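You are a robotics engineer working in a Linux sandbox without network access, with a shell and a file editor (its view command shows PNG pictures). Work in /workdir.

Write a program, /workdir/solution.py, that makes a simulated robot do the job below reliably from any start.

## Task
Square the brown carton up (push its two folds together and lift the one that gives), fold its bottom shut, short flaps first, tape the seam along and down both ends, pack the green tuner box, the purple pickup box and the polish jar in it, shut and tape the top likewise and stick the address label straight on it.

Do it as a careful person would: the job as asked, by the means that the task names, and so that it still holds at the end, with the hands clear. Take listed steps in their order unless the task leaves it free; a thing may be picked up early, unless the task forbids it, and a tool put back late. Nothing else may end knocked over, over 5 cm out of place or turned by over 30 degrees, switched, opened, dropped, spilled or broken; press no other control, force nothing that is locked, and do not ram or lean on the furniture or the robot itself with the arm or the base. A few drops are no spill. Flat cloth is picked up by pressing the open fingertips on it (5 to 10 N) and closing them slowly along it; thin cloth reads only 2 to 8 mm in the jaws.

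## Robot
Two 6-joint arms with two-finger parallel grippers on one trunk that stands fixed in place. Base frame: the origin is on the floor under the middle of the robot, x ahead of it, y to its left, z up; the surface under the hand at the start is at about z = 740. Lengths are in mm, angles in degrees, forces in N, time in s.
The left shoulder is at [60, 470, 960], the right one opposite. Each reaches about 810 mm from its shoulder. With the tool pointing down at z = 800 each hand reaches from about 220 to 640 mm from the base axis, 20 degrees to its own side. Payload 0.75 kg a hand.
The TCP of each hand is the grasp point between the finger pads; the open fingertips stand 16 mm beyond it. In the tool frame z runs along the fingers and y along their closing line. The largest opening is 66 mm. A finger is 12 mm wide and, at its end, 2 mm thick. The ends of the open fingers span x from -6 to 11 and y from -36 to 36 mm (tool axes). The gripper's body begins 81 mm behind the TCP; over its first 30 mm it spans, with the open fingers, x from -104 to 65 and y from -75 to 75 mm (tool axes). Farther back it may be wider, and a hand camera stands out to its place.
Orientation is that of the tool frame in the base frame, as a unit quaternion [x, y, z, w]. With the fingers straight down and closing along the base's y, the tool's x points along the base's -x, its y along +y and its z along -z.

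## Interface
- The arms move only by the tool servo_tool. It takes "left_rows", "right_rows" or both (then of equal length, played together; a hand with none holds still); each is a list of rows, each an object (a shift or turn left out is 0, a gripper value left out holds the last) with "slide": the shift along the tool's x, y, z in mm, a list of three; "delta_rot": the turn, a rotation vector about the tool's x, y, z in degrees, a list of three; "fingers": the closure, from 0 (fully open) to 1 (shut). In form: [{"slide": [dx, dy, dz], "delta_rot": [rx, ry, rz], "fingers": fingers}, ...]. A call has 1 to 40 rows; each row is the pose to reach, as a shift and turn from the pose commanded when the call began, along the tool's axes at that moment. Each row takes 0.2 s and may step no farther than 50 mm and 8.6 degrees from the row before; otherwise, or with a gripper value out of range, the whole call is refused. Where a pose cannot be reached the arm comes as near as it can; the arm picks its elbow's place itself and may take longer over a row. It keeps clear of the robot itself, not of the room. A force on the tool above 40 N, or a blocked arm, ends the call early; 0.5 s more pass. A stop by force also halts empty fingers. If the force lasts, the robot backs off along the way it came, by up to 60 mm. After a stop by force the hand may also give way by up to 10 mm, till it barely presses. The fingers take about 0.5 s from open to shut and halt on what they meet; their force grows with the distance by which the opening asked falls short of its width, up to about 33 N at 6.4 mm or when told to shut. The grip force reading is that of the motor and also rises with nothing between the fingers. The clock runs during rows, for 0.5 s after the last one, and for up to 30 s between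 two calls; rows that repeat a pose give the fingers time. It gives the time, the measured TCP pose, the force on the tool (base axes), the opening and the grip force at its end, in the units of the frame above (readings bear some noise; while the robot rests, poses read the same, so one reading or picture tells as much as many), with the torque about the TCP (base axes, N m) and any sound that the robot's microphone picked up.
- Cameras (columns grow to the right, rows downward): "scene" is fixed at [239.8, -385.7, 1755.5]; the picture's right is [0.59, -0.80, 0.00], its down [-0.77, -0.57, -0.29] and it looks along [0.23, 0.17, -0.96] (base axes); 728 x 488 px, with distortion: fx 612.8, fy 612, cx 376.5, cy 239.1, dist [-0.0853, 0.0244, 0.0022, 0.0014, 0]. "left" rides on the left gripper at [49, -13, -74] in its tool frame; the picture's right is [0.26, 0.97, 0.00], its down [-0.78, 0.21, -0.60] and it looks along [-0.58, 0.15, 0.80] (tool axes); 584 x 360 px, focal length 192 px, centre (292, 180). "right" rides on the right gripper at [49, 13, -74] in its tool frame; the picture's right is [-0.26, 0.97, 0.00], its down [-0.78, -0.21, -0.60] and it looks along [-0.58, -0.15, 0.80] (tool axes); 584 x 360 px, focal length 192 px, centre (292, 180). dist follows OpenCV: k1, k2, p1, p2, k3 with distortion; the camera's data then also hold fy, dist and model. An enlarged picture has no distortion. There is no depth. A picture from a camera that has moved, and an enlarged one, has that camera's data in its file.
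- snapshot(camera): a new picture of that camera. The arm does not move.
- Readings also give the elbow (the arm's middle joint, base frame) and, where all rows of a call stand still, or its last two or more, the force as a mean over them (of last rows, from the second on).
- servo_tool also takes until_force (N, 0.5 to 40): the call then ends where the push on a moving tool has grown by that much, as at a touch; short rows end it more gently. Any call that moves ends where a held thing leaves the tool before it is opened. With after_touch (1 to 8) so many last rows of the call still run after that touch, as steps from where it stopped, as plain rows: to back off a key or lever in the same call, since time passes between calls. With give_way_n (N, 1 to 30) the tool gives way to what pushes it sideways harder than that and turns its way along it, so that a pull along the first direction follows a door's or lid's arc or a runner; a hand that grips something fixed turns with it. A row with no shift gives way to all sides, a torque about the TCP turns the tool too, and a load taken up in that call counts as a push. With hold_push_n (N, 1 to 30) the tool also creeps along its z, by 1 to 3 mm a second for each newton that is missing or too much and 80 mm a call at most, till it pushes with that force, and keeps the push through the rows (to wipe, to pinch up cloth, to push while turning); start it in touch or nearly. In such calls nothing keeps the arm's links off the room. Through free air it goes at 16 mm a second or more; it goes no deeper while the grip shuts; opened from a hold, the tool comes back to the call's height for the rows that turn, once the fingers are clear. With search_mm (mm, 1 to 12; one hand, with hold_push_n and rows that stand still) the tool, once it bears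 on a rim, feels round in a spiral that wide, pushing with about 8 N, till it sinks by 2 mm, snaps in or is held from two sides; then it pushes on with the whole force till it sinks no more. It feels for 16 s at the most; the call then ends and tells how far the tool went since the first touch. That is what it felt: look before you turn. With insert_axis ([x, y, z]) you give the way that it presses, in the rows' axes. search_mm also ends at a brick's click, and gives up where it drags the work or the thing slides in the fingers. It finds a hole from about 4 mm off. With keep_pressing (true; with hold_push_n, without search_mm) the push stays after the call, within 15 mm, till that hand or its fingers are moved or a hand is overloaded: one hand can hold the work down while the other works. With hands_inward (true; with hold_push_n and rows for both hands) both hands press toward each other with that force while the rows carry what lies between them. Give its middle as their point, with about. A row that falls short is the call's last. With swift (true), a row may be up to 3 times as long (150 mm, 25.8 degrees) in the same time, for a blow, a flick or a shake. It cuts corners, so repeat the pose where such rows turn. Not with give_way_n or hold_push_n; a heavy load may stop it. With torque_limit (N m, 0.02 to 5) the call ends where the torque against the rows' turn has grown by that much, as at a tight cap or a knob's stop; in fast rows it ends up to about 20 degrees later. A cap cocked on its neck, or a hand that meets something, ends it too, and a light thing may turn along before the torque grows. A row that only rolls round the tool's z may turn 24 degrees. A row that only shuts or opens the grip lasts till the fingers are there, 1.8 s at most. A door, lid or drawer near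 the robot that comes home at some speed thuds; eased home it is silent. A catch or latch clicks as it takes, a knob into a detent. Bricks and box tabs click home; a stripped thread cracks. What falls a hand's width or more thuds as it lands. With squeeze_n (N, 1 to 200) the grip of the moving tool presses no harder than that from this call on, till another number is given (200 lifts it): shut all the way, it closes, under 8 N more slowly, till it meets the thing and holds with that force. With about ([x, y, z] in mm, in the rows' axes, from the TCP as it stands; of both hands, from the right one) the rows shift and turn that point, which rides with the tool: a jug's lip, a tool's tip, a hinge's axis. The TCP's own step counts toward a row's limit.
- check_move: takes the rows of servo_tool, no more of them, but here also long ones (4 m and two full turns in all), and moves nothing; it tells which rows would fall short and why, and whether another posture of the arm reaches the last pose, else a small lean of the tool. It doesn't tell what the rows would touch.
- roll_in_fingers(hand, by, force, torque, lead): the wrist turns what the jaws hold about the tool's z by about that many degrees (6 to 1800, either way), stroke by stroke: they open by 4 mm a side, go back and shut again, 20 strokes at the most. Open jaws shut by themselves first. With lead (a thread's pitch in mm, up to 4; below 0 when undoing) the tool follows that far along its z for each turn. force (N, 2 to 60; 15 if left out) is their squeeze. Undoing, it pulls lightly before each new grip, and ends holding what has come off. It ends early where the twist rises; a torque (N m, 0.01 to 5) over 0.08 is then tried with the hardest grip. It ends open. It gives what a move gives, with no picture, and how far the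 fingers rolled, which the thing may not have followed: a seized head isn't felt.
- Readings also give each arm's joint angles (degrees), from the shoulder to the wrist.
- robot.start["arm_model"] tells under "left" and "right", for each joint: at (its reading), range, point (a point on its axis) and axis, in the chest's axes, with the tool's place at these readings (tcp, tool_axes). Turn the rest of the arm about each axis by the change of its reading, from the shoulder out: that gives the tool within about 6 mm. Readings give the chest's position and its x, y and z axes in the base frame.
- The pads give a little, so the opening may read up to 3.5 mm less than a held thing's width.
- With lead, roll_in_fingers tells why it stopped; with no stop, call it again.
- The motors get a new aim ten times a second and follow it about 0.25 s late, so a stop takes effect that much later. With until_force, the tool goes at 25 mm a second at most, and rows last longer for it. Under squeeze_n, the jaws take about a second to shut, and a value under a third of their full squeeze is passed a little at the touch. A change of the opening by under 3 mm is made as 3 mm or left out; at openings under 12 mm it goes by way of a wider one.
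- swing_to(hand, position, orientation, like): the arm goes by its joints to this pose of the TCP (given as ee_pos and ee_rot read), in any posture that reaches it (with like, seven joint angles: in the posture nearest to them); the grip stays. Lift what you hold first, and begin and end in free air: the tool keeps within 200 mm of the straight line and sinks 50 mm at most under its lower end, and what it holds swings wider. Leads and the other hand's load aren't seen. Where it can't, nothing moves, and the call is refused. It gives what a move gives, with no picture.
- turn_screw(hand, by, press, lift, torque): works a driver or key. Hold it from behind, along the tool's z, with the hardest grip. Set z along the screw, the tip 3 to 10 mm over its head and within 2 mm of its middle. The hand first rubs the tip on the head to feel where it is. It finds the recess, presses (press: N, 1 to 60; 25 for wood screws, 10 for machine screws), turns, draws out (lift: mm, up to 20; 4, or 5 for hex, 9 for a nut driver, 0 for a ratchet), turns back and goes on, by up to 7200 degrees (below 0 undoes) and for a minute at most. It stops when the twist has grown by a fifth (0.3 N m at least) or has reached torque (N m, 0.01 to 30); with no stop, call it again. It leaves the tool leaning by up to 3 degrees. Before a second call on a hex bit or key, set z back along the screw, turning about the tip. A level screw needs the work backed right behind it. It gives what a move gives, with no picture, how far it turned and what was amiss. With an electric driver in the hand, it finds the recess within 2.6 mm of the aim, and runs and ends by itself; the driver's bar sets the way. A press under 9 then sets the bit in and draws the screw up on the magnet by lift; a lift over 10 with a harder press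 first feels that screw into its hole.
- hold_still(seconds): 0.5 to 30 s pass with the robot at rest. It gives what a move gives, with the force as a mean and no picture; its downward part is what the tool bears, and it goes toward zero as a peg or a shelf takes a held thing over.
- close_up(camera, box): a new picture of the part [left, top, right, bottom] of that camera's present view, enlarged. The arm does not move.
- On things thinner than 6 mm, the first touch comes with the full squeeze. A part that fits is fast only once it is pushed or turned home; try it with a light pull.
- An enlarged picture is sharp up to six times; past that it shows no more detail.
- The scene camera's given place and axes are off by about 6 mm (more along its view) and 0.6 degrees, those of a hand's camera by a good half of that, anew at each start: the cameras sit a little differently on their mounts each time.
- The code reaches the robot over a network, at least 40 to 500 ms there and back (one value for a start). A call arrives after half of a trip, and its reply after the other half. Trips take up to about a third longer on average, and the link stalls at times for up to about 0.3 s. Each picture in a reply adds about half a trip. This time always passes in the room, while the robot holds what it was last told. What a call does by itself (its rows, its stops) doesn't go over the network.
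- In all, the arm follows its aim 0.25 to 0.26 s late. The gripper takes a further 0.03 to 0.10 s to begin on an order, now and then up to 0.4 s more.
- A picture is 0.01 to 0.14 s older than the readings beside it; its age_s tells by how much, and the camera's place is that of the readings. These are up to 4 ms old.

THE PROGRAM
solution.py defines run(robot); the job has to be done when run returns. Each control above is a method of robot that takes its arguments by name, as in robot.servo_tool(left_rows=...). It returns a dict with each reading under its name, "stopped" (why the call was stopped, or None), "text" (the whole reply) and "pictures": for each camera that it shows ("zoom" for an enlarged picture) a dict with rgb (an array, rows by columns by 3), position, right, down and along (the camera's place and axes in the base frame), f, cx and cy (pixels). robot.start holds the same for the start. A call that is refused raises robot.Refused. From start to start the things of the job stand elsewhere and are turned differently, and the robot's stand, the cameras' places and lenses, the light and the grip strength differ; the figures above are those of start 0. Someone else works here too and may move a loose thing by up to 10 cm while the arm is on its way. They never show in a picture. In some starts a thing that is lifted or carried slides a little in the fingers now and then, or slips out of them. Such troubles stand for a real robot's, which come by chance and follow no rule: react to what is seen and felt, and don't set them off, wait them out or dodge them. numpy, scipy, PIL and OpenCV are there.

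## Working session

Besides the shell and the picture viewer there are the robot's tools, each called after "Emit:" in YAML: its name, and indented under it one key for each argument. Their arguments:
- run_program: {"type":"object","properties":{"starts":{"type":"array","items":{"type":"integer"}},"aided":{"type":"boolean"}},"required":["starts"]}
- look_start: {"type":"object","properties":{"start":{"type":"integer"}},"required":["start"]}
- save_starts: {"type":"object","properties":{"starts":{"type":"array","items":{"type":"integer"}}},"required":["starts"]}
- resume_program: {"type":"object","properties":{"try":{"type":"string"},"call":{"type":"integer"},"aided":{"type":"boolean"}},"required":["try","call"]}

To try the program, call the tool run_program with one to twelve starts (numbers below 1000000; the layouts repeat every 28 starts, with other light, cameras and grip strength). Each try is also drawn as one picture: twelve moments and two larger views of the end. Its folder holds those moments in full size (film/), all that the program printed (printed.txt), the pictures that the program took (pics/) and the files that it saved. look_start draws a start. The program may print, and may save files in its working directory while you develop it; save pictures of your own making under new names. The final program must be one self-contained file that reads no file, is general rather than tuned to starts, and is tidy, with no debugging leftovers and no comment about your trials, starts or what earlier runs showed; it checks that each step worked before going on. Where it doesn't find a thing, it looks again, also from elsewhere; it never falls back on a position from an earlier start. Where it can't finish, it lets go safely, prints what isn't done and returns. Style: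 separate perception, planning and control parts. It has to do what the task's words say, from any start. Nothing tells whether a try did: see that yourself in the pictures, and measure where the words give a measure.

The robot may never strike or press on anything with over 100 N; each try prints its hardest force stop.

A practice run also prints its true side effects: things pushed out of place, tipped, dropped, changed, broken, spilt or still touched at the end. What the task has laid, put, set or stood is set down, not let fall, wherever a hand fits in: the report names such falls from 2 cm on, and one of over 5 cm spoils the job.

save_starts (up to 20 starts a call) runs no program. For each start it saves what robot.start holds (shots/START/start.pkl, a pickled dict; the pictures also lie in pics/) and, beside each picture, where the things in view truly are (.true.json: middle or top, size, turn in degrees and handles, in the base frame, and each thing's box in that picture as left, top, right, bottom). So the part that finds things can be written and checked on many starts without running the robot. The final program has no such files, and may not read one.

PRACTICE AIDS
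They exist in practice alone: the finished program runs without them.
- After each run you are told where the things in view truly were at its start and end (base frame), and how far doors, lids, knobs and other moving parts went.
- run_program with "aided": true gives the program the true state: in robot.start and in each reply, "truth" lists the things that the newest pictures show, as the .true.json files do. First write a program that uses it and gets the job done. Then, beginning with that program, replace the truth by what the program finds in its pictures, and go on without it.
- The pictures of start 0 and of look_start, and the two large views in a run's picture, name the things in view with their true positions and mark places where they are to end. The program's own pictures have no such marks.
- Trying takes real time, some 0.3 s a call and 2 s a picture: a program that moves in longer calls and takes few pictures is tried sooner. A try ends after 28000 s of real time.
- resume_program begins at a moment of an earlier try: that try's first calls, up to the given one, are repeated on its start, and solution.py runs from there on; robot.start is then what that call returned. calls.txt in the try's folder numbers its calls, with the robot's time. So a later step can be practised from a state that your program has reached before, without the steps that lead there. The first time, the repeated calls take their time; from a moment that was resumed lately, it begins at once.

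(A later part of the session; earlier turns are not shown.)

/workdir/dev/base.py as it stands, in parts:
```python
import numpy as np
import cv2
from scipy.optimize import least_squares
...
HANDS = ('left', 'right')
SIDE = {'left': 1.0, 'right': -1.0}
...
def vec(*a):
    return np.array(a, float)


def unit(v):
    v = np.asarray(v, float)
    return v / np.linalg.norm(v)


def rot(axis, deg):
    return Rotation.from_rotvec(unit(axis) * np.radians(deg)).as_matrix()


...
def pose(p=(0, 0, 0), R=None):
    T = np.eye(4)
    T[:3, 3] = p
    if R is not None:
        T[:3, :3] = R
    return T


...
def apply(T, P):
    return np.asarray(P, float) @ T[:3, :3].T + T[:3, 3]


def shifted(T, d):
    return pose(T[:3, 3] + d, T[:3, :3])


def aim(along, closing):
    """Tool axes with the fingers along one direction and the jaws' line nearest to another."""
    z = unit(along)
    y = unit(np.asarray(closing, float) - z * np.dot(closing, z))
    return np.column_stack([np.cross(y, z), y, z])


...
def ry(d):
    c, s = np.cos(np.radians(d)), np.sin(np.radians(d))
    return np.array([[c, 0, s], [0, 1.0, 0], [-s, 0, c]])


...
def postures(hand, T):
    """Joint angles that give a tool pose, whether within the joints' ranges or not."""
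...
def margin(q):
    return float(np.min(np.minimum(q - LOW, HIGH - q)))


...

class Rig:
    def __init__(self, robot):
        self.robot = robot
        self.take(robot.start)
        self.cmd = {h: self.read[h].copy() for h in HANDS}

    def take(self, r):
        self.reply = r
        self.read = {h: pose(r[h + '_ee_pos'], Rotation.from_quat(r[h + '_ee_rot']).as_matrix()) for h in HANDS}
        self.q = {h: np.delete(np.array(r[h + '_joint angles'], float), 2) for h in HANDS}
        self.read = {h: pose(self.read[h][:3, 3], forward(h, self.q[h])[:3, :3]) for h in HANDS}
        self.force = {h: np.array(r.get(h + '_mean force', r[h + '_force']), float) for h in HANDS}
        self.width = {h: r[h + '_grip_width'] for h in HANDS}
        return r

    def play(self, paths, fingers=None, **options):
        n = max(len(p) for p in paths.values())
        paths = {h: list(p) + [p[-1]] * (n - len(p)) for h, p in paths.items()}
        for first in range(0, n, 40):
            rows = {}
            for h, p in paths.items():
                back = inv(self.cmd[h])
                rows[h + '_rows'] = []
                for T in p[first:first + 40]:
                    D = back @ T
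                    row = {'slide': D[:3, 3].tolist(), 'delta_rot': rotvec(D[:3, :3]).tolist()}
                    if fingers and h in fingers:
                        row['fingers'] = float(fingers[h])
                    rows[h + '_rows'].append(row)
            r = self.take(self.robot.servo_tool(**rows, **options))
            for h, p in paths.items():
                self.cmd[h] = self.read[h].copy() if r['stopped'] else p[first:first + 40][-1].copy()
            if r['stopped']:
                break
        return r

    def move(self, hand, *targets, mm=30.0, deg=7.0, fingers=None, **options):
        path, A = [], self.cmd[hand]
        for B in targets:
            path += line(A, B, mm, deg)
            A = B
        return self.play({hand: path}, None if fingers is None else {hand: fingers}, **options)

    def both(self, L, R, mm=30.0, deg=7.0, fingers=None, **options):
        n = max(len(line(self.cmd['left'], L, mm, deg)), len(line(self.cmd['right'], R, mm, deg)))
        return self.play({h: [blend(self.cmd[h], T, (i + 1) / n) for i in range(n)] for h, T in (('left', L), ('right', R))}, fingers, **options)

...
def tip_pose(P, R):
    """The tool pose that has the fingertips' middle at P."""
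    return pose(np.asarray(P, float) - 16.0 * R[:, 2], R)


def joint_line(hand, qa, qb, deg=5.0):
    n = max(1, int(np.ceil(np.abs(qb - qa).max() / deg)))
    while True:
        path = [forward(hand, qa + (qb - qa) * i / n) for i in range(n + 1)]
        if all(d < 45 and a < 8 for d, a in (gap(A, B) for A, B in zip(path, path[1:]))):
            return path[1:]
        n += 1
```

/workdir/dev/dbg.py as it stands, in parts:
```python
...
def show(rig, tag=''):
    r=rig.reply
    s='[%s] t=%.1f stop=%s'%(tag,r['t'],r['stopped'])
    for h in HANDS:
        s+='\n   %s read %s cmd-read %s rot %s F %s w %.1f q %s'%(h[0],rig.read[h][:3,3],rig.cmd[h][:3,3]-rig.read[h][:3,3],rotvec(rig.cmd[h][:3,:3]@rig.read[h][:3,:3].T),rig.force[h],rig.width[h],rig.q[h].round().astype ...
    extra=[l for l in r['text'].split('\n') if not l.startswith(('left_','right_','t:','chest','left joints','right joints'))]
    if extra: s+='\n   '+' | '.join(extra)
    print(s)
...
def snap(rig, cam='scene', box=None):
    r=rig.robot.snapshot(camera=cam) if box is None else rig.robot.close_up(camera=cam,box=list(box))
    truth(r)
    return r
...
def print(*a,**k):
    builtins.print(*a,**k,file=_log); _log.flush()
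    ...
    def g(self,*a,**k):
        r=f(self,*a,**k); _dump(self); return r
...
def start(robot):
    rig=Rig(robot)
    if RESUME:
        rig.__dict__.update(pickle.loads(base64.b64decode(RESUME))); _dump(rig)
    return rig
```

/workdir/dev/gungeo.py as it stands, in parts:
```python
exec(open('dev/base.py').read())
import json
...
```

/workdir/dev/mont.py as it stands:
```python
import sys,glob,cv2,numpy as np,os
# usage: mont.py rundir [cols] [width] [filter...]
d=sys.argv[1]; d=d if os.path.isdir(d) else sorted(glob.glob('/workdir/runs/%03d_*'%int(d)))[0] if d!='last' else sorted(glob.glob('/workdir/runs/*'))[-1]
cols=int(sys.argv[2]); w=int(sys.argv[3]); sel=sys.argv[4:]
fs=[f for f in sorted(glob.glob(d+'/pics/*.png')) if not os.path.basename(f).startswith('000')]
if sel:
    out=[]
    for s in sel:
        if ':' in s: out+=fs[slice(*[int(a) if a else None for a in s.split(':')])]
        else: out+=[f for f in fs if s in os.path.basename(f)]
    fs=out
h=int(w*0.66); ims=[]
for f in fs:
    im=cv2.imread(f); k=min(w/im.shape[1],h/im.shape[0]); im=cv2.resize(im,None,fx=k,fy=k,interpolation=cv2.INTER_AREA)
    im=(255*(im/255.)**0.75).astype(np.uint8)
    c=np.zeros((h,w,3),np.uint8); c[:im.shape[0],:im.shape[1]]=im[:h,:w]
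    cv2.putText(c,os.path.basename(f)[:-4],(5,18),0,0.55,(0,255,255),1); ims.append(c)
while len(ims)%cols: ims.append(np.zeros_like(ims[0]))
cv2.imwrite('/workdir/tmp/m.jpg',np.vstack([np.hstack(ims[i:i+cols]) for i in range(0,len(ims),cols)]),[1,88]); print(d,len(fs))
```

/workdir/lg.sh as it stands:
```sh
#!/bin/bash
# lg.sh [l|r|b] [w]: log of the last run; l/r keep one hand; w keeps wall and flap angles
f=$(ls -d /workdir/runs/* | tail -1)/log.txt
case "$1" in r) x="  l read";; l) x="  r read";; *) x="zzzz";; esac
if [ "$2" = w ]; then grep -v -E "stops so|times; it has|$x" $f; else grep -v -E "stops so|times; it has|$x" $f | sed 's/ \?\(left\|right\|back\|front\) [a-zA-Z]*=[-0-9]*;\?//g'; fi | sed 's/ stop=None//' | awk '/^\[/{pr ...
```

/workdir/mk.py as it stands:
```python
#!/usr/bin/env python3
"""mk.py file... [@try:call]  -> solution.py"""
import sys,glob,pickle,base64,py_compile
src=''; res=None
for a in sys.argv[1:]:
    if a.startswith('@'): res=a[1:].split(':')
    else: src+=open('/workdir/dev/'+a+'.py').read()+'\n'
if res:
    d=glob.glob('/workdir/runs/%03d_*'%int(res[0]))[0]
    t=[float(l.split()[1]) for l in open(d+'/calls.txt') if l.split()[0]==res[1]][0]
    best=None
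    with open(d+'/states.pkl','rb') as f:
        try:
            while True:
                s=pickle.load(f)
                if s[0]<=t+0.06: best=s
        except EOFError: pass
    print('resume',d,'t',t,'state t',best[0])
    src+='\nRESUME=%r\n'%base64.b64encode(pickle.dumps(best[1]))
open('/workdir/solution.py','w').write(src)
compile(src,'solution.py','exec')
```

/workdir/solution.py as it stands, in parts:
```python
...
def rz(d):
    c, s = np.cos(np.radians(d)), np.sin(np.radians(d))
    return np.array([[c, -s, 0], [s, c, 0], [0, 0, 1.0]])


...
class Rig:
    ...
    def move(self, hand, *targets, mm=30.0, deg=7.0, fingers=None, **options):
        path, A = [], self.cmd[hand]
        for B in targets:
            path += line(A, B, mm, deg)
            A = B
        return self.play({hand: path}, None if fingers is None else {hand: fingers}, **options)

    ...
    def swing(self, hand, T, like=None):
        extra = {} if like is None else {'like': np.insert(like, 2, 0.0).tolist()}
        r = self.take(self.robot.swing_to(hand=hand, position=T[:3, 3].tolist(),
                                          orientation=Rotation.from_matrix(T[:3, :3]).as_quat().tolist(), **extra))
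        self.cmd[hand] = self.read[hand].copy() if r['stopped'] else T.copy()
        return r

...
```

View /workdir/tmp/m.jpg

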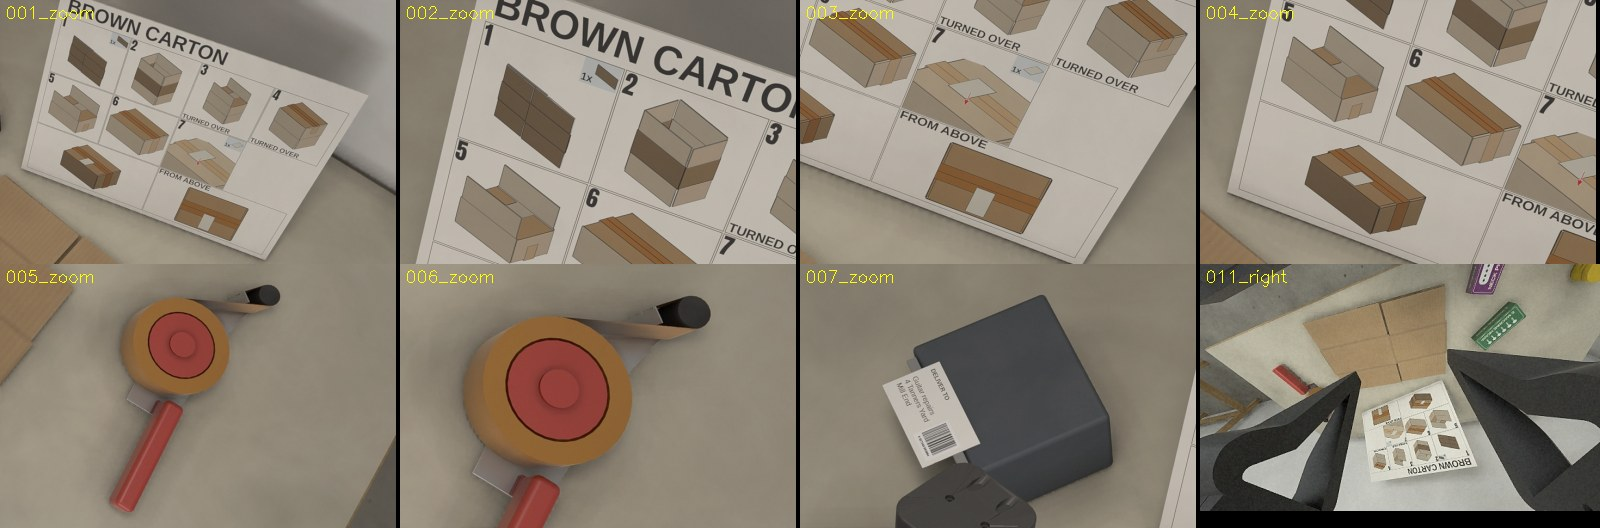

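```bash
cd /workdir; grep -h -i -E "stopped in|out of reach|commanded" runs/*/log.txt runs/*/printed.txt 2>/dev/null | cut -c1-420 | sort | uniq | head -12; cat runs/011_start4/calls.txt | tail -8; cat dev/camerr.py | head -60; python3 -c "
import pickle
d=pickle.load(open('shots/4/start.pkl','rb')); print(d.keys()); print(d['text'][:1500])"
```

```text
   left hand out of reach, approached as far as the arm can: row 20 (row 20: joint 2 at its end (1 is at the shoulder); short by 3.0 mm and 0.0 degrees) | stops so far: 1, the hardest at 40 N
   right hand out of reach, approached as far as the arm can: row 16 (row 16: joint 4 at its end (1 is at the shoulder); short by 15.0 mm and 3.0 degrees)
   right hand out of reach, approached as far as the arm can: row 9 (row 9: joint 4 at its end (1 is at the shoulder); short by 6.0 mm and 1.0 degrees)
   stops so far: 1, the hardest at 40 N | stopped in row 12 (right hand): the force on the tool passed its limit at 40 N (the readings are from after the stop); the commanded pose is now the measured one
   stops so far: 2, the hardest at 40 N | stopped in row 6 (right hand): the force on the tool passed its limit at 40 N (the readings are from after the stop); the commanded pose is now the measured one
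[arc 60] t=16.6 stop=stopped in row 12 (right hand): the force on the tool passed its limit at 40 N (the readings are from after the stop); the commanded pose is now the measured one
[over] t=41.1 stop=stopped in row 6 (right hand): the force on the tool passed its limit at 40 N (the readings are from after the stop); the commanded pose is now the measured one
21 36.3 s servo_tool
22 36.5 s close_up
23 39.0 s servo_tool
24 39.2 s close_up
25 41.1 s servo_tool
26 41.3 s close_up
27 47.7 s servo_tool
28 48.0 s close_up
import json,pickle,numpy as np
from scipy.optimize import least_squares
from scipy.spatial.transform import Rotation as Ro
def corners(t):
    c=np.array(t['centre']);s=np.array(t['size'])/2
    P=np.array([[a,b,d] for a in(-1,1) for b in(-1,1) for d in(-1,1)])*s
    return c+Ro.from_euler('z',t['yaw'],degrees=True).apply(P)
for s in range(28):
    d=pickle.load(open(f'shots/{s}/start.pkl','rb'))
    out=[]
    for c in ['left','right']:
        p=d['pictures'][c]
        R=np.array([p['right'],p['down'],p['along']]).T
        T=[t for t in json.load(open(f'shots/{s}/pics/000_{c}.true.json'))['things'] if 'box' in t and t['name'] in('green tuner box','purple pickup box','address label')]
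        def res(x):
            Rr=Ro.from_rotvec(x[:3]).as_matrix()@R
            o=[]
            for t in T:
                q=(corners(t)-p['position'])@Rr
                uv=q[:,:2]/q[:,2:]*p['f']+[p['cx'],p['cy']]
                b=np.r_[uv.min(0),uv.max(0)]
                for k in range(4):
                    if 0<t['box'][k]<[584,360][k%2]: o.append(b[k]-t['box'][k])
            return np.r_[o,x*1]
        r=least_squares(res,np.zeros(3),loss='soft_l1')
        out.append('%s n=%d rot %s rms %.1f'%(c,len(r.fun)-3,np.round(np.degrees(r.x),1),np.sqrt(np.mean(r.fun**2))))
    print(s,*out,sep=' | ')
dict_keys(['stopped', 'text', 't', 'left_ee_pos', 'left_ee_rot', 'left_force', 'left_torque', 'left_grip_width', 'left_gripper_force', 'left_joint angles', 'left_elbow', 'right_ee_pos', 'right_ee_rot', 'right_force', 'right_torque', 'right_grip_width', 'right_gripper_force', 'right_joint angles', 'right_elbow', 'chest position', 'chest axes', 'pictures', 'arm_model'])
t: 0.0
left_ee_pos: [382.2, 170.4, 980.9]
left_ee_rot: [0.0, 1.0, 0.004, -0.004]
left_force: [-0.9, 0.5, 0.1]
left_torque: [-0.03, -0.03, 0.01]
left_grip_width: 66.0
left_gripper_force: 0.1
left_joint angles: [42.9, 17.3, 0.0, 81.9, 0.0, 81.6, 42.8]
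left_elbow: [166.9, 370.0, 1229.1]
right_ee_pos: [320.4, -150.8, 1037.9]
right_ee_rot: [-0.001, 1.0, -0.004, -0.003]
right_force: [0.6, -0.1, 0.0]
right_torque: [0.0, -0.03, 0.0]
right_grip_width: 66.0
right_gripper_force: 0.0
right_joint angles: [50.8, 10.7, 0.0, 80.4, 0.0, 89.6, 50.6]
right_elbow: [131.8, -381.0, 1244.1]
chest position: [-0.0, 0.1, 960.0]
chest axes: [[1.0, 0.0, 0.0], [0.0, 1.0, 0.0], [0.0, 0.0, 1.0]]
```

```bash
cd /workdir; python3 - <<'E'
s=open('dev/base.py').read()
s=s.replace("import numpy as np\n","import re\n\nimport numpy as np\n",1)
old=s[s.index("            r = self.take(self.robot.servo_tool(**rows, **options))"):s.index("        return r\n\n    def move")]
new='''            r = self.take(self.robot.servo_tool(**rows, **options))
            for h, p in paths.items():
                part = p[first:first + 40]
                if not r['stopped']:
                    self.cmd[h] = part[-1].copy()
                elif len(paths) == 1 or h in r['stopped']:
                    self.cmd[h] = self.read[h].copy()
                else:
                    row = re.search(r'row (\\d+)', r['stopped'])
                    self.cmd[h] = part[min(int(row.group(1)), len(part)) - 1].copy() if row else self.read[h].copy()
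            if r['stopped']:
                break
'''
s=s.replace(old,new)
s=s.replace('''        for first in range(0, n, 40):
            rows = {}''','''        for h, p in paths.items():
            if not reachable(h, p, self.q[h]):
                raise Trouble('the %s hand cannot reach' % h)
        for first in range(0, n, 40):
            rows = {}''')
s=s.replace('''class Rig:''','''class Trouble(Exception):
    """A step that did not work."""


def follow(hand, path, q):
    """The joint angles along a path for an arm that begins at q; None where it is out of reach."""
    out = []
    for T in path:
        qs = postures(hand, T)
        if not qs:
            return None
        q = min(qs, key=lambda c: np.abs(c - q)[3:].sum())
        out.append(q)
    return np.array(out)


def reachable(hand, path, q, spare=0.5):
    qs = follow(hand, path, q)
    ok = qs is not None and min(margin(c) for c in qs) > spare and np.abs(np.diff(np.vstack([q, qs]), axis=0)).max() < 90
    if not ok:
        print('unreachable', hand, None if qs is None else np.vstack([q, qs]).round().astype(int))
    return ok


class Rig:''')
open('dev/base.py','w').write(s)
d=open('dev/dbg.py').read()
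d+='''
def things(r):
    t=r.get('truth',[]); return t if isinstance(t,list) else t.get('things',[])
def carton_truth(r):
    T={t['name'].replace('brown carton ','').replace(' flap',''):t for t in things(r)}
    A=[];B=[]
    M={'left bottom':(121.75,0,-47),'right bottom':(-121.75,0,-47),'left top':(121.75,0,47),'right top':(-121.75,0,47),
       'front bottom':(0,-86.75,-51),'front top':(0,-86.75,51),'back bottom':(0,86.75,-51),'back top':(0,86.75,51)}
    for k,m in M.items():
        if k in T: A.append(m); B.append(T[k]['pivot'])
    for k,m in {'brown carton':(0,-86.75,0),'left wall':(121.75,0,0),'right wall':(-121.75,0,0),'back wall':(0,86.75,0)}.items():
        if k in T: A.append(m); B.append(T[k]['centre'])
    A=np.array(A,float);B=np.array(B,float)
    R=Rotation.align_vectors(B-B.mean(0),A-A.mean(0))[0].as_matrix()
    C=pose(B.mean(0)-R@A.mean(0),R)
    print('   carton at',C[:3,3],'ex',(R[:,0]*100).round(),'ez',(R[:,2]*100).round())
    return C
'''
open('dev/dbg.py','w').write(d)
E
cat > dev/e4.py <<'E'
def side_hand(h,a,phi,P):
    s=SIDE[h]
    R=ry(phi)@aim((0,-s*np.cos(np.radians(a)),-np.sin(np.radians(a))),(s,0,0))
    return tip_pose(P,R)
def run(robot):
    rig=start(robot); show(rig,'resume')
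    r=snap(rig); C=carton_truth(r); c=C[:3,3]
    def H(c,phi,d,a=35): return {h:side_hand(h,a,phi,c+SIDE[h]*(123.5+d)*Y) for h in HANDS}
    A=H(c+vec(0,0,110),-45,45)
    rig.both(shifted(rig.cmd['left'],(0,0,40)),shifted(rig.cmd['right'],(0,0,20)),fingers={'left':0,'right':0})
    rig.both(A['left'],A['right']); show(rig,'above')
    A=H(c+vec(0,0,8),-45,30); rig.both(A['left'],A['right'],mm=20); show(rig,'beside')
    A=H(c+vec(0,0,8),-45,-8); rig.both(A['left'],A['right'],mm=5); show(rig,'squeeze')
    carton_truth(snap(rig,'scene'))
    c1=vec(440,-215,935); path={h:[] for h in HANDS}
    for i in range(1,31):
        t=i/30; u=min(1,t*2.5)
        A=H(c+vec(0,0,8)+(c1-c-vec(0,0,8))*u,-45+90*max(0,(t-0.15)/0.85),-8)
        for h in HANDS: path[h].append(A[h])
    rig.play(path); show(rig,'turned')
    carton_truth(snap(rig,'scene'))
    A=H(vec(440,-215,880),45,-8); rig.both(A['left'],A['right'],mm=6); show(rig,'down')
    carton_truth(snap(rig,'scene'))
    A=H(vec(440,-215,884),45,40); rig.both(A['left'],A['right'],mm=6); show(rig,'off')
    carton_truth(snap(rig,'scene'))
E
./mk.py base dbg e4 @11:28; python3 - <<'E'
exec(open('/workdir/dev/base.py').read()); exec(open('/workdir/dev/e4.py').read())
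np.set_printoptions(precision=0,suppress=True)
for c,phi in (((473,-244,828),-45),((473,-244,938),-45),((440,-215,935),0),((440,-215,935),45),((440,-215,880),45)):
    print(c,phi,[postures(h,side_hand(h,35,phi,vec(*c)+SIDE[h]*120*Y))[0] for h in HANDS])
E
```

```text
resume /workdir/runs/011_start4 t 48.0 state t 47.7
(473, -244, 828) -45 [array([ 52.,  55.,  69., 132.,  14., 172.]), array([-12.,  31., 124.,  92.,  63., 157.])]
(473, -244, 938) -45 [array([  52.,   44.,   68.,   76.,   11., -131.]), array([-12.,  12., 123.,  82.,  64., 179.])]
(440, -215, 935) 0 [array([ 46.,  44.,  60.,  54.,  45., -74.]), array([  -6.,   16.,  110.,   57.,   75., -123.])]Traceback (most recent call last):
  File "<stdin>", line 4, in <module>
IndexError: list index out of range
```

```bash
cd /workdir; cat > dev/lay.py <<'E'
import json,numpy as np,glob
def T(s):
    o={}
    for f in sorted(glob.glob(f'/workdir/shots/{s}/pics/*.true.json')):
        for t in json.load(open(f))['things']: o.setdefault(t['name'],t)
    return o
if __name__=='__main__':
  for s in range(28):
    o=T(s); c=o['brown carton']; a=np.radians(c['yaw']+90); R=np.array([[np.cos(a),np.sin(a)],[-np.sin(a),np.cos(a)]])
    def rel(n):
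        if n not in o: return '       -        '
        p=R@(np.array(o[n]['centre'][:2])-c['centre'][:2]); return '%4d %4d %4d |'%(p[0],p[1],(o[n]['yaw']-c['yaw']-90+180)%360-180)
    print('%2d %4d %4d %4d ||'%(s,*c['centre'][:2],c['yaw']+90),*[rel(n) for n in('red tape gun','label feeder','green tuner box','purple pickup box','polish jar')])
E
python3 dev/lay.py
```

```text
 0  441 -182   -5 ||        -          160  252 -112 |   -7  253  -47 | -146  203  167 |  -99  421  -59 |
 1  399 -238   -8 ||  155 -353    3 |  186  296  -63 |   21  255 -123 | -122  420   -7 | -108  298   41 |
 2  445 -165    0 ||        -          131  240  -90 |   27  198  -90 | -113  339  177 | -116  428  124 |Traceback (most recent call last):
  File "/workdir/dev/lay.py", line 9, in <module>
    o=T(s); c=o['brown carton']; a=np.radians(c['yaw']+90); R=np.array([[np.cos(a),np.sin(a)],[-np.sin(a),np.cos(a)]])
              ~^^^^^^^^^^^^^^^^
KeyError: 'brown carton'
```

```bash
cd /workdir; python3 - <<'E'
s=open('dev/lay.py').read()
s=s.replace("    return o\n","""    if 'brown carton' not in o:
        t=o['brown carton back wall']; ax=np.array(t['axis']); yaw=np.degrees(np.arctan2(-ax[1],-ax[0]))
        o['brown carton']={'centre':np.array(t['centre'])+170*np.array([ax[1],-ax[0],0]),'yaw':yaw-90}
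    return o
""")
open('dev/lay.py','w').write(s)
E
python3 dev/lay.py
```

```text
 0  441 -182   -5 ||        -          160  252 -112 |   -7  253  -47 | -146  203  167 |  -99  421  -59 |
 1  399 -238   -8 ||  155 -353    3 |  186  296  -63 |   21  255 -123 | -122  420   -7 | -108  298   41 |
 2  445 -165    0 ||        -          131  240  -90 |   27  198  -90 | -113  339  177 | -116  428  124 |
 3  454 -214    8 ||        -                -           87  489  140 |   23  219  -95 |   43  367  -17 |
 4  445 -115    0 ||        -          131  240  -90 |   -1  223  102 | -113  241  155 |  -92  364  -56 |
 5  491  -70    5 ||        -          194  278 -116 |   74  244  -95 |  -35  228  -27 |   26  392 -124 |
 6  481 -186  -16 ||        -           44  278  -68 | -182  199 -128 | -122  414 -112 | -240  353  -19 |
 7  453 -126  -12 ||        -          160  284 -101 |  -46  328   -9 | -112  179  159 |    1  222 -139 |
 8  508 -140   -4 ||        -                -          -65  353   75 | -113  170   21 | -177  443   -8 |
 9  484 -125  -10 ||        -           51  214  -79 | -110  227  -69 | -213  242  147 | -187  350 -171 |
10  427 -159   18 ||        -                -          173  196  -22 |   67  292  148 |  137  382  106 |
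11  445  -15    0 ||        -          131  240  -90 |  -22  287   80 | -139  171  -14 | -131  415   41 |
12  415 -204   -7 ||        -           57  308  -50 | -151  321  -58 |  -99  203   -4 |    0  471 -142 |
13  494  -43    5 ||        -          117  219 -121 |  -50  213   47 | -171  185   61 | -118  336 -161 |
14  474  -68    5 ||        -                -          -28  365   56 | -123  213   81 |  -40  224   18 |
15  414 -246   -6 ||        -          140  307  -69 |  -32  355 -177 |  -82  240  -61 |   -1  476  -51 |
16  357  -65    0 ||        -          260  184  -81 |   61  186    0 |  -47  222  -82 |   88  339  -12 |
17  484 -185   -1 ||        -                -            5  219 -143 | -120  229   75 | -113  337  -51 |
18  384 -204    1 ||        -           70  207 -102 |  -34  402 -110 |  -77  200  115 |   54  371  178 |
19  318 -164   20 ||        -          219  167  -93 |  198  342   33 |   83  191   72 |  127  457  -72 |
20  476 -261   12 ||        -                -           13  287   99 |  166  393  -74 |   14  456  -83 |
21  484 -165   20 ||        -          247  221  -95 |  182  397 -175 |  104  252   44 |   74  436 -101 |
22  500 -167  -25 ||        -                -         -169  250   17 | -159  133 -137 | -237  354  -41 |
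23  435 -151    6 ||        -                -           44  381  149 |  -90  342  -69 |   12  211   22 |
24  363 -106    4 ||        -          260  270 -100 |   49  244  147 |  101  383  -53 |  -45  364  156 |
25  445 -115    0 ||        -                -           -2  205  -86 | -130  255 -128 | -115  391 -111 |
26  505 -252  -13 ||        -           69  285  -74 |  -39  243  -63 | -149  240  -78 | -174  403  -27 |
27  479  -93   16 ||        -          128  259 -119 |  -18  239 -105 |  -91  324  174 |   46  413  -29 |
```

```bash
cd /workdir; cat >> dev/dbg.py <<'E'
def way(az,down): return vec(np.cos(np.radians(az))*np.cos(np.radians(down)),np.sin(np.radians(az))*np.cos(np.radians(down)),-np.sin(np.radians(down)))
def level(az,down,roll=0): return aim(way(az,down),way(az+90,0))@rz(roll)
E
cat > dev/e4.py <<'E'
def H(c,phi,d,a=35):
    return {'left':tip_pose(c+(123.5+d)*Y,level(-75,25)),'right':tip_pose(c-(123.5+d)*Y,ry(phi)@level(90,a))}
def run(robot):
    rig=start(robot); show(rig,'resume')
    r=snap(rig); C=carton_truth(r); c=C[:3,3]
    A=H(c+vec(0,0,170),-45,45)
    rig.both(shifted(rig.cmd['left'],(0,0,60)),shifted(rig.cmd['right'],(0,0,60)),fingers={'left':1,'right':0})
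    rig.swing('right',A['right'],postures('right',A['right'])[1]); rig.move('left',A['left']); show(rig,'above')
    A=H(c+vec(0,0,8),-45,30); rig.both(A['left'],A['right'],mm=20); show(rig,'beside')
    A=H(c+vec(0,0,8),-45,-8); rig.both(A['left'],A['right'],mm=5); show(rig,'squeeze')
    carton_truth(snap(rig,'scene'))
    c1=vec(430,-215,935); path={h:[] for h in HANDS}
    for i in range(1,31):
        t=i/30; u=min(1,t*2.5)
        A=H(c+vec(0,0,8)+(c1-c-vec(0,0,8))*u,-45+90*max(0,(t-0.15)/0.85),-8)
        for h in HANDS: path[h].append(A[h])
    rig.play(path); show(rig,'turned')
    carton_truth(snap(rig,'scene'))
    A=H(vec(430,-215,876),45,-8); rig.both(A['left'],A['right'],mm=6); show(rig,'down')
    carton_truth(snap(rig,'scene'))
    A=H(vec(430,-215,882),45,40); rig.both(A['left'],A['right'],mm=6); show(rig,'off')
    carton_truth(snap(rig,'scene'))
E
./mk.py base dbg e4 @11:28; python3 - <<'E'
import os; os.chdir('/workdir/tmp')
exec(open('/workdir/solution.py').read())
import builtins
np.set_printoptions(precision=0,suppress=True)
for c,phi in (((473,-244,828),-45),((473,-244,998),-45),((430,-215,935),0),((430,-215,935),45),((430,-215,880),45)):
    A=H(vec(*c),phi,0)
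    builtins.print(c,phi,postures('left',A['left'])[0],postures('right',A['right'])[1])
E
```

```text
resume /workdir/runs/011_start4 t 48.0 state t 47.7
(473, -244, 828) -45 [  48.   57.   64.   98.   25. -110.] [-13.  31. 124. -89. -63. -23.]
(473, -244, 998) -45 [ 48.  42.  58.  57.  30. -65.] [ -13.    5.  119. -104.  -66.   11.]
(430, -215, 935) 0 [  49.   36.   82.   91.   23. -103.] [  -7.   14.  112. -123.  -75.   56.]
(430, -215, 935) 45 [  49.   36.   82.   91.   23. -103.] [  -6.   31.   91. -128. -101.   97.]
(430, -215, 880) 45 [  49.   42.   83.  107.   24. -120.] [  -6.   38.   93. -129.  -96.   91.]
```

Emit:
resume_program:
  try: "011_start4"
  call: 28
  aided: true

```text
start 4: the program ran to its end; ended at 78 s after 13 calls; force stops 0; side effects: parts carton back is still touched; picture: runs/016_start4/film.png
truly, at the start (base frame, mm): brown carton middle [445.0, -115.0, 742.0], turned -90.0 degrees; green tuner box middle [444.0, 108.0, 757.0], turned 102.0 degrees; brown carton inside top [400.0, -115.0, 828.0], turned -90.0 degrees; purple pickup box middle [332.0, 126.0, 759.0], turned 155.0 degrees; polish jar middle [353.0, 249.0, 761.0], turned -56.0 degrees; address label middle [516.0, 125.0, 815.0], turned -90.0 degrees; label feeder middle [576.0, 125.0, 777.0], turned -90.0 degrees; brown carton left bottom flap middle [355.0, -80.0, 749.0], turned to 0.0 degrees (shut 90.0, open 0.0); brown carton front bottom flap middle [351.0, -115.0, 742.0], turned to 0.0 degrees (shut 90.0, open 0.0); brown carton back bottom flap middle [351.0, -285.0, 752.0], turned to 0.0 degrees (shut 90.0, open 0.0); brown carton left wall middle [445.0, -80.0, 749.0], turned to 2.0 degrees (shut 90.0, open 0.0); brown carton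 back wall middle [445.0, -285.0, 752.0], turned to 178.0 degrees (shut 90.0, open 0.0); brown carton right bottom flap middle [355.0, -320.0, 745.0], turned to -0.0 degrees (shut 90.0, open 0.0); brown carton right wall middle [445.0, -320.0, 745.0], turned to 2.0 degrees (shut 90.0, open 0.0); brown carton left top flap middle [535.0, -80.0, 749.0], turned to 0.0 degrees (shut 90.0, open 0.0); brown carton front top flap middle [539.0, -115.0, 742.0], turned to 0.0 degrees (shut 90.0, open 0.0)
truly, at the end (base frame, mm): brown carton middle [456.0, -205.0, 742.0], turned -91.0 degrees; green tuner box middle [411.0, -22.0, 757.0], turned 103.0 degrees; brown carton inside top [412.0, -204.0, 828.0], turned -91.0 degrees; purple pickup box middle [332.0, 126.0, 759.0], turned 155.0 degrees; polish jar middle [353.0, 249.0, 761.0], turned -56.0 degrees; address label middle [516.0, 125.0, 815.0], turned -90.0 degrees; brown carton back wall middle [453.0, -343.0, 845.0], turned to 144.3 degrees (shut 90.0, open 0.0); brown carton right wall middle [451.0, -395.0, 792.0], turned to 35.7 degrees (shut 90.0, open 0.0); brown carton back bottom flap middle [359.0, -340.0, 845.0], turned to 0.1 degrees (shut 90.0, open 0.0); brown carton right bottom flap middle [362.0, -392.0, 792.0], turned to 1.2 degrees (shut 90.0, open 0.0); brown carton back top flap middle [547.0, -345.0, 845.0], turned to 0.0 degrees (shut 90.0, open 0.0); brown carton left bottom flap middle [368.0, -151.0, 794.0], turned to 1.3 degrees (shut 90.0, open 0.0); brown carton left wall middle [458.0, -153.0, 795.0], turned to 35.7 degrees (shut 90.0, open 0.0); brown carton right top flap middle [541.0, -397.0, 792.0], turned to -0.0 degrees (shut 90.0, open 0.0); red tape gun middle [464.0, -541.0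, 769.0], turned 10.0 degrees; brown carton left top flap middle [547.0, -155.0, 795.0], turned to 0.0 degrees (shut 90.0, open 0.0)
truly, parts that move: brown carton left bottom flap turns from 90 (shut) to 0 (open) degrees: 0 at the start, 0 to 1.3 on the way, 1.3 at the end; brown carton front bottom flap turns from 90 (shut) to 0 (open) degrees: 0 at the start, 0 to 0 on the way, 0 at the end; brown carton back bottom flap turns from 90 (shut) to 0 (open) degrees: 0 at the start, 0 to 0.1 on the way, 0.1 at the end; brown carton left wall turns from 90 (shut) to 0 (open) degrees: 2 at the start, 2 to 134.9 on the way, 35.7 at the end; brown carton back wall turns from 90 (shut) to 0 (open) degrees: 178 at the start, 45.1 to 178 on the way, 144.3 at the end; brown carton right bottom flap turns from 90 (shut) to 0 (open) degrees: -0 at the start, -0 to 2 on the way, 1.2 at the end; brown carton right wall turns from 90 (shut) to 0 (open) degrees: 2 at the start, 2 to 134.9 on the way, 35.7 at the end; brown carton left top flap turns from 90 (shut) to 0 (open) degrees: 0 at the start, 0 to 0 on the way, 0 at the end
```

```bash
cd /workdir; ./lg.sh b w; python3 dev/mont.py last 3 530 -6:
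```

```text
[resume] t=48.0   l read [ 388.9  225.1 1009.1] cmd-read [ 2.4 -0.8  8.9] rot [ 0.3 -2.1 -0.4] F [-0.7 -0.2  0.2] w 66.0 q [ 18   1 109  46  64  90]
   r read [ 442.5 -354.5  950. ] cmd-read [ 3.6 -0.4 10.7] rot [-0.  -1.4 -0.3] F [-0.6  1.5 -7.7] w 66.0 q [   1    9  106   35   66 -102]
   truth: C [473.0, -238.0, 742.0] yaw -90.0 tilt 0; back wall=94; back B=0; right wall=85; right B=1; back T=0; right T=0; front B=0; red tape gun [464.0, -541.0, 769.0] yaw 10.0 tilt 0; left wall=85; left B=1
   carton at [ 473.3 -245.2  828.8] ex [ -1. 100.   3.] ez [100.   1.   0.]
[above] t=59.9   l read [470.4 -58.7 995. ] cmd-read [-0.9 -4.  10.6] rot [-0.2 -1.7 -0.7] F [-9.6  9.6  0.9] w 0.0 q [ 44  35  72  68  30 -78]
   r read [ 464.7 -425.5 1001.3] cmd-read [ 2.1 -1.3  4. ] rot [ 0.3 -0.5 -0.3] F [-6.2  3.1  1.3] w 66.0 q [ -20    7  116 -108  -72   10]
[beside] t=62.4   l read [466.1 -74.3 833.4] cmd-read [ 3.4 -3.4 10.2] rot [-0.4 -1.8 -0.8] F [-7.8  9.4  4.9] w 0.0 q [  46   52   74  104   27 -118]
   r read [ 464.9 -412.4  844.2] cmd-read [ 1.9  0.6 -0.9] rot [ 0.2 -0.1 -0.3] F [-1.2 -1.7  4.5] w 66.0 q [-18  30 122 -95 -65 -20]
[squeeze] t=64.7   l read [ 471.9 -107.1  827.8] cmd-read [-2.4 -8.6 15.8] rot [-0.7 -1.9 -1.2] F [-9.8 17.7  5.6] w 0.0 q [  48   58   63   94   24 -105]
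   r read [ 468.4 -383.8  838.5] cmd-read [-1.6 10.   4.8] rot [ 0.4 -0.3  1. ] F [  5.5 -10.4   0.1] w 66.0 q [-13  30 124 -89 -62 -22]
   truth: C [477.0, -247.0, 742.0] yaw -90.0 tilt 0; right wall=92; left wall=92; left B=1; right B=1; right T=0; left T=0; back wall=87; red tape gun [464.0, -541.0, 769.0] yaw 10.0 tilt 0; front B=0; back B=0
   carton at [ 476.8 -242.8  828.6] ex [ -1. 100.  -1.] ez [100.   1.   0.]
[turned] t=71.8   l read [425.7 -83.2 911.2] cmd-read [ 0.5 -2.3 30.6] rot [-1.4 -2.7 -0.6] F [ 6.7 -7.  -5.2] w 0.0 q [  50   40   80   91   23 -101]
   r read [ 434.7 -347.   938.9] cmd-read [1.8 3.4 2.6] rot [ 0.4 -0.1  0.3] F [-13.6   0.1   3. ] w 65.8 q [  -5   31   92 -128 -100   97]
   truth: C [457.0, -232.0, 742.0] yaw -93.0 tilt 0; back wall=115; back B=0; left B=1; left wall=64; back T=0; right wall=64; right B=1; right T=0; left T=0; front B=0
   carton at [ 454.9 -270.8  819.8] ex [ 6. 99. 13.] ez [100.  -6.  -1.]
[down] t=74.9   l read [426.3 -84.2 879.4] cmd-read [-0.1 -1.3  3.4] rot [ 0.2 -1.1 -0.8] F [ 0.5 -1.4  3.8] w 0.0 q [  50   44   81  108   24 -119]
   r read [ 437.5 -345.5  883.3] cmd-read [-1.   1.9 -0.8] rot [ 0.2 -0.2  0.1] F [ 3.3 -1.1  4.2] w 65.8 q [  -5   38   92 -128  -96   92]
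   truth: C [456.0, -205.0, 742.0] yaw -91.0 tilt 0; back wall=145; back B=0; right wall=35; left B=1; left wall=35; back T=0; right B=1; right T=0; left T=0; front B=0
   carton at [ 454.1 -278.4  789.3] ex [ 6. 96. 27.] ez [100.  -5.  -5.]
[off] t=77.8   l read [420.  -36.9 860.1] cmd-read [ 6.2 -0.6 28.7] rot [-1.4 -2.8 -0.5] F [ 6.8 -9.4 -6.4] w 0.0 q [  47   40   92  113   28 -128]
   r read [ 433.4 -390.4  885.1] cmd-read [ 3.1 -1.2  3.4] rot [ 0.4 -0.9 -0.1] F [-11.8   4.    2.9] w 66.0 q [ -10   38   92 -132 -100   90]
   truth: C [456.0, -205.0, 742.0] yaw -91.0 tilt 0; back wall=144; right wall=35; back B=0; right B=1; back T=0; left B=1; left wall=35; right T=0; red tape gun [464.0, -541.0, 769.0] yaw 10.0 tilt 0; left T=0
   carton at [ 454.2 -283.9  786.8] ex [ 3. 98. 21.] ez [100.  -3.  -0.]
/workdir/runs/016_start4 6
```

View /workdir/tmp/m.jpg

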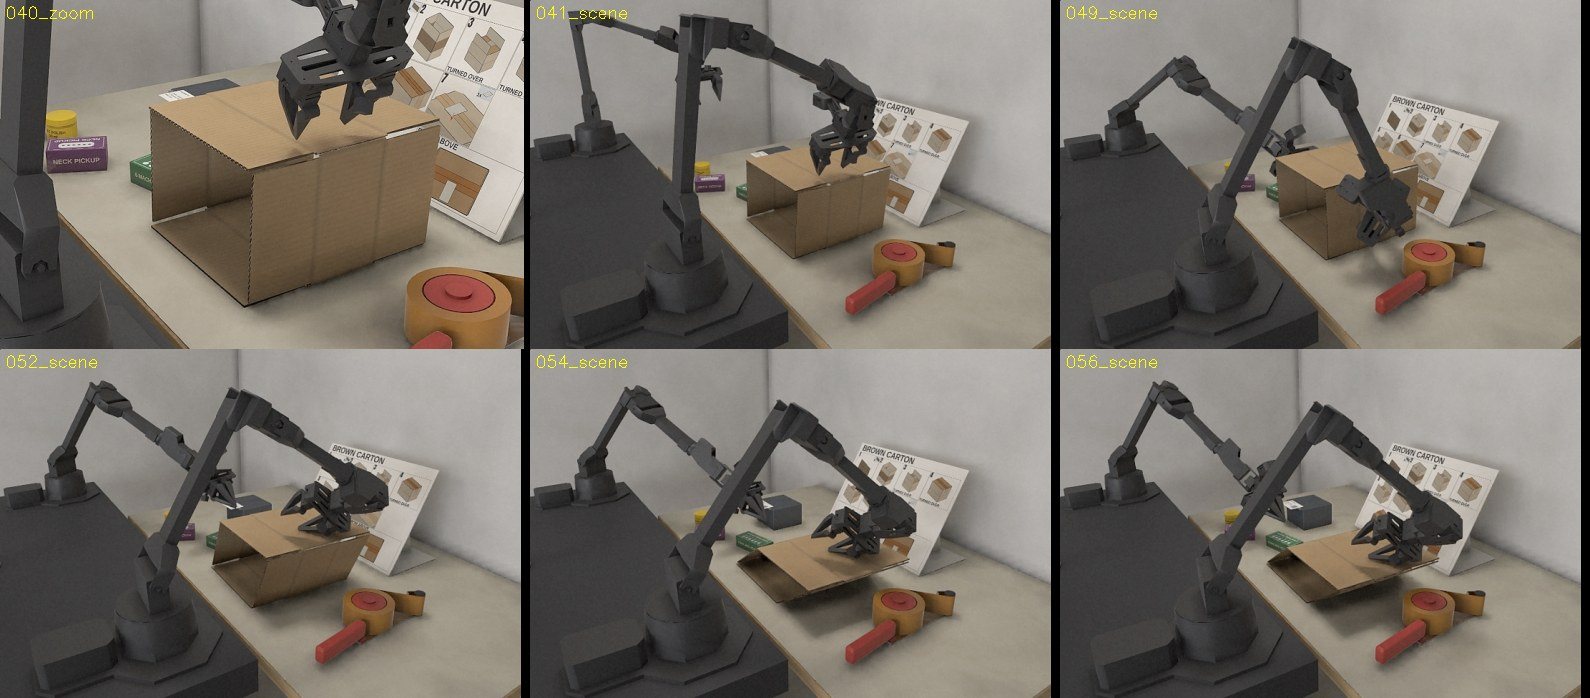

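```bash
cd /workdir; cat > dev/e5.py <<'E'
def look_from(hand,P,target,roll):
    """tool pose whose camera looks at the target"""
    s=SIDE[hand]; al=vec(-0.58,0.15*s,0.80)
    d=unit(target-P); az=np.degrees(np.arctan2(P[1]-470*s,P[0]-60))+roll
    R=level(az,90)
    k=np.cross(R@al,d); R=rot(k,np.degrees(np.arcsin(np.linalg.norm(k))))@R
    return pose(P,R)
def run(robot):
    rig=start(robot); g=np.random.default_rng(1); data=[]
    park={'left':tip_pose((330,330,1000),level(0,90)),'right':tip_pose((330,-480,1000),level(0,90))}
    rig.both(park['left'],park['right'])
    r=snap(rig); c=vec(445,-200,745)
    def rec(h,qprev,kind):
        qc=follow(h,[rig.cmd[h]],rig.q[h])[0]
        data.append(dict(h=h,qc=qc,q=rig.q[h].copy(),qprev=qprev,F=rig.force[h],M=rig.reply[h+'_torque'],kind=kind,p=rig.reply[h+'_ee_pos'],r=rig.reply[h+'_ee_rot'],t=rig.reply['t']))
    for h in HANDS:
        n=0
        while n<13:
            P=vec(g.uniform(280,500),g.uniform(-220,150) if h=='left' else g.uniform(-480,0),g.uniform(900,1080))
            T=look_from(h,P,c+vec(*g.uniform(-1,1,2)*130,0),g.uniform(-50,50))
            q=postures(h,T)
            if not q or margin(q[0])<12 or q[0][4]<20 or abs(q[0][3])>130: continue
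            if min(apply(T,p)[2] for p in ((-104,0,-110),(0,0,-200),(65,0,-75)))<870: continue
            q=q[0]; n+=1
            qa=follow(h,[rig.cmd[h]],rig.q[h])[0]; q0=rig.q[h].copy()
            path=joint_line(h,qa,q,4.0)
            if min(t[2,3] for t in path)<850: n-=1; continue
            rig.play({h:path}); rec(h,q0,'far')
            r=rig.robot.snapshot(camera=h); data[-1]['pic']=r['pictures'][h]; data[-1]['truth']=things(r)
            for k in range(4):
                q2=q+g.choice([-1,1],6)*g.uniform(1,2.5,6) if k%2==0 else 2*q-q2
                qa=follow(h,[rig.cmd[h]],rig.q[h])[0]; q0=rig.q[h].copy()
                rig.play({h:joint_line(h,qa,q2,1.0 if k<2 else 3.0)}); rec(h,q0,'slow' if k<2 else 'fast')
            if n%3==0:
                r=rig.robot.snapshot(camera=h); data[-1]['pic']=r['pictures'][h]; data[-1]['truth']=things(r)
                q0=rig.q[h].copy(); rig.take(rig.robot.hold_still(seconds=2)); rec(h,q0,'still')
        qa=follow(h,[rig.cmd[h]],rig.q[h])[0]
        rig.move(h,shifted(rig.cmd[h],(0,0,40)))
        rig.swing(h,park[h],postures(h,park[h])[0])
    pickle.dump(data,open('cal.pkl','wb'))
E
./mk.py base dbg e5
```

```text
(no output)
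```

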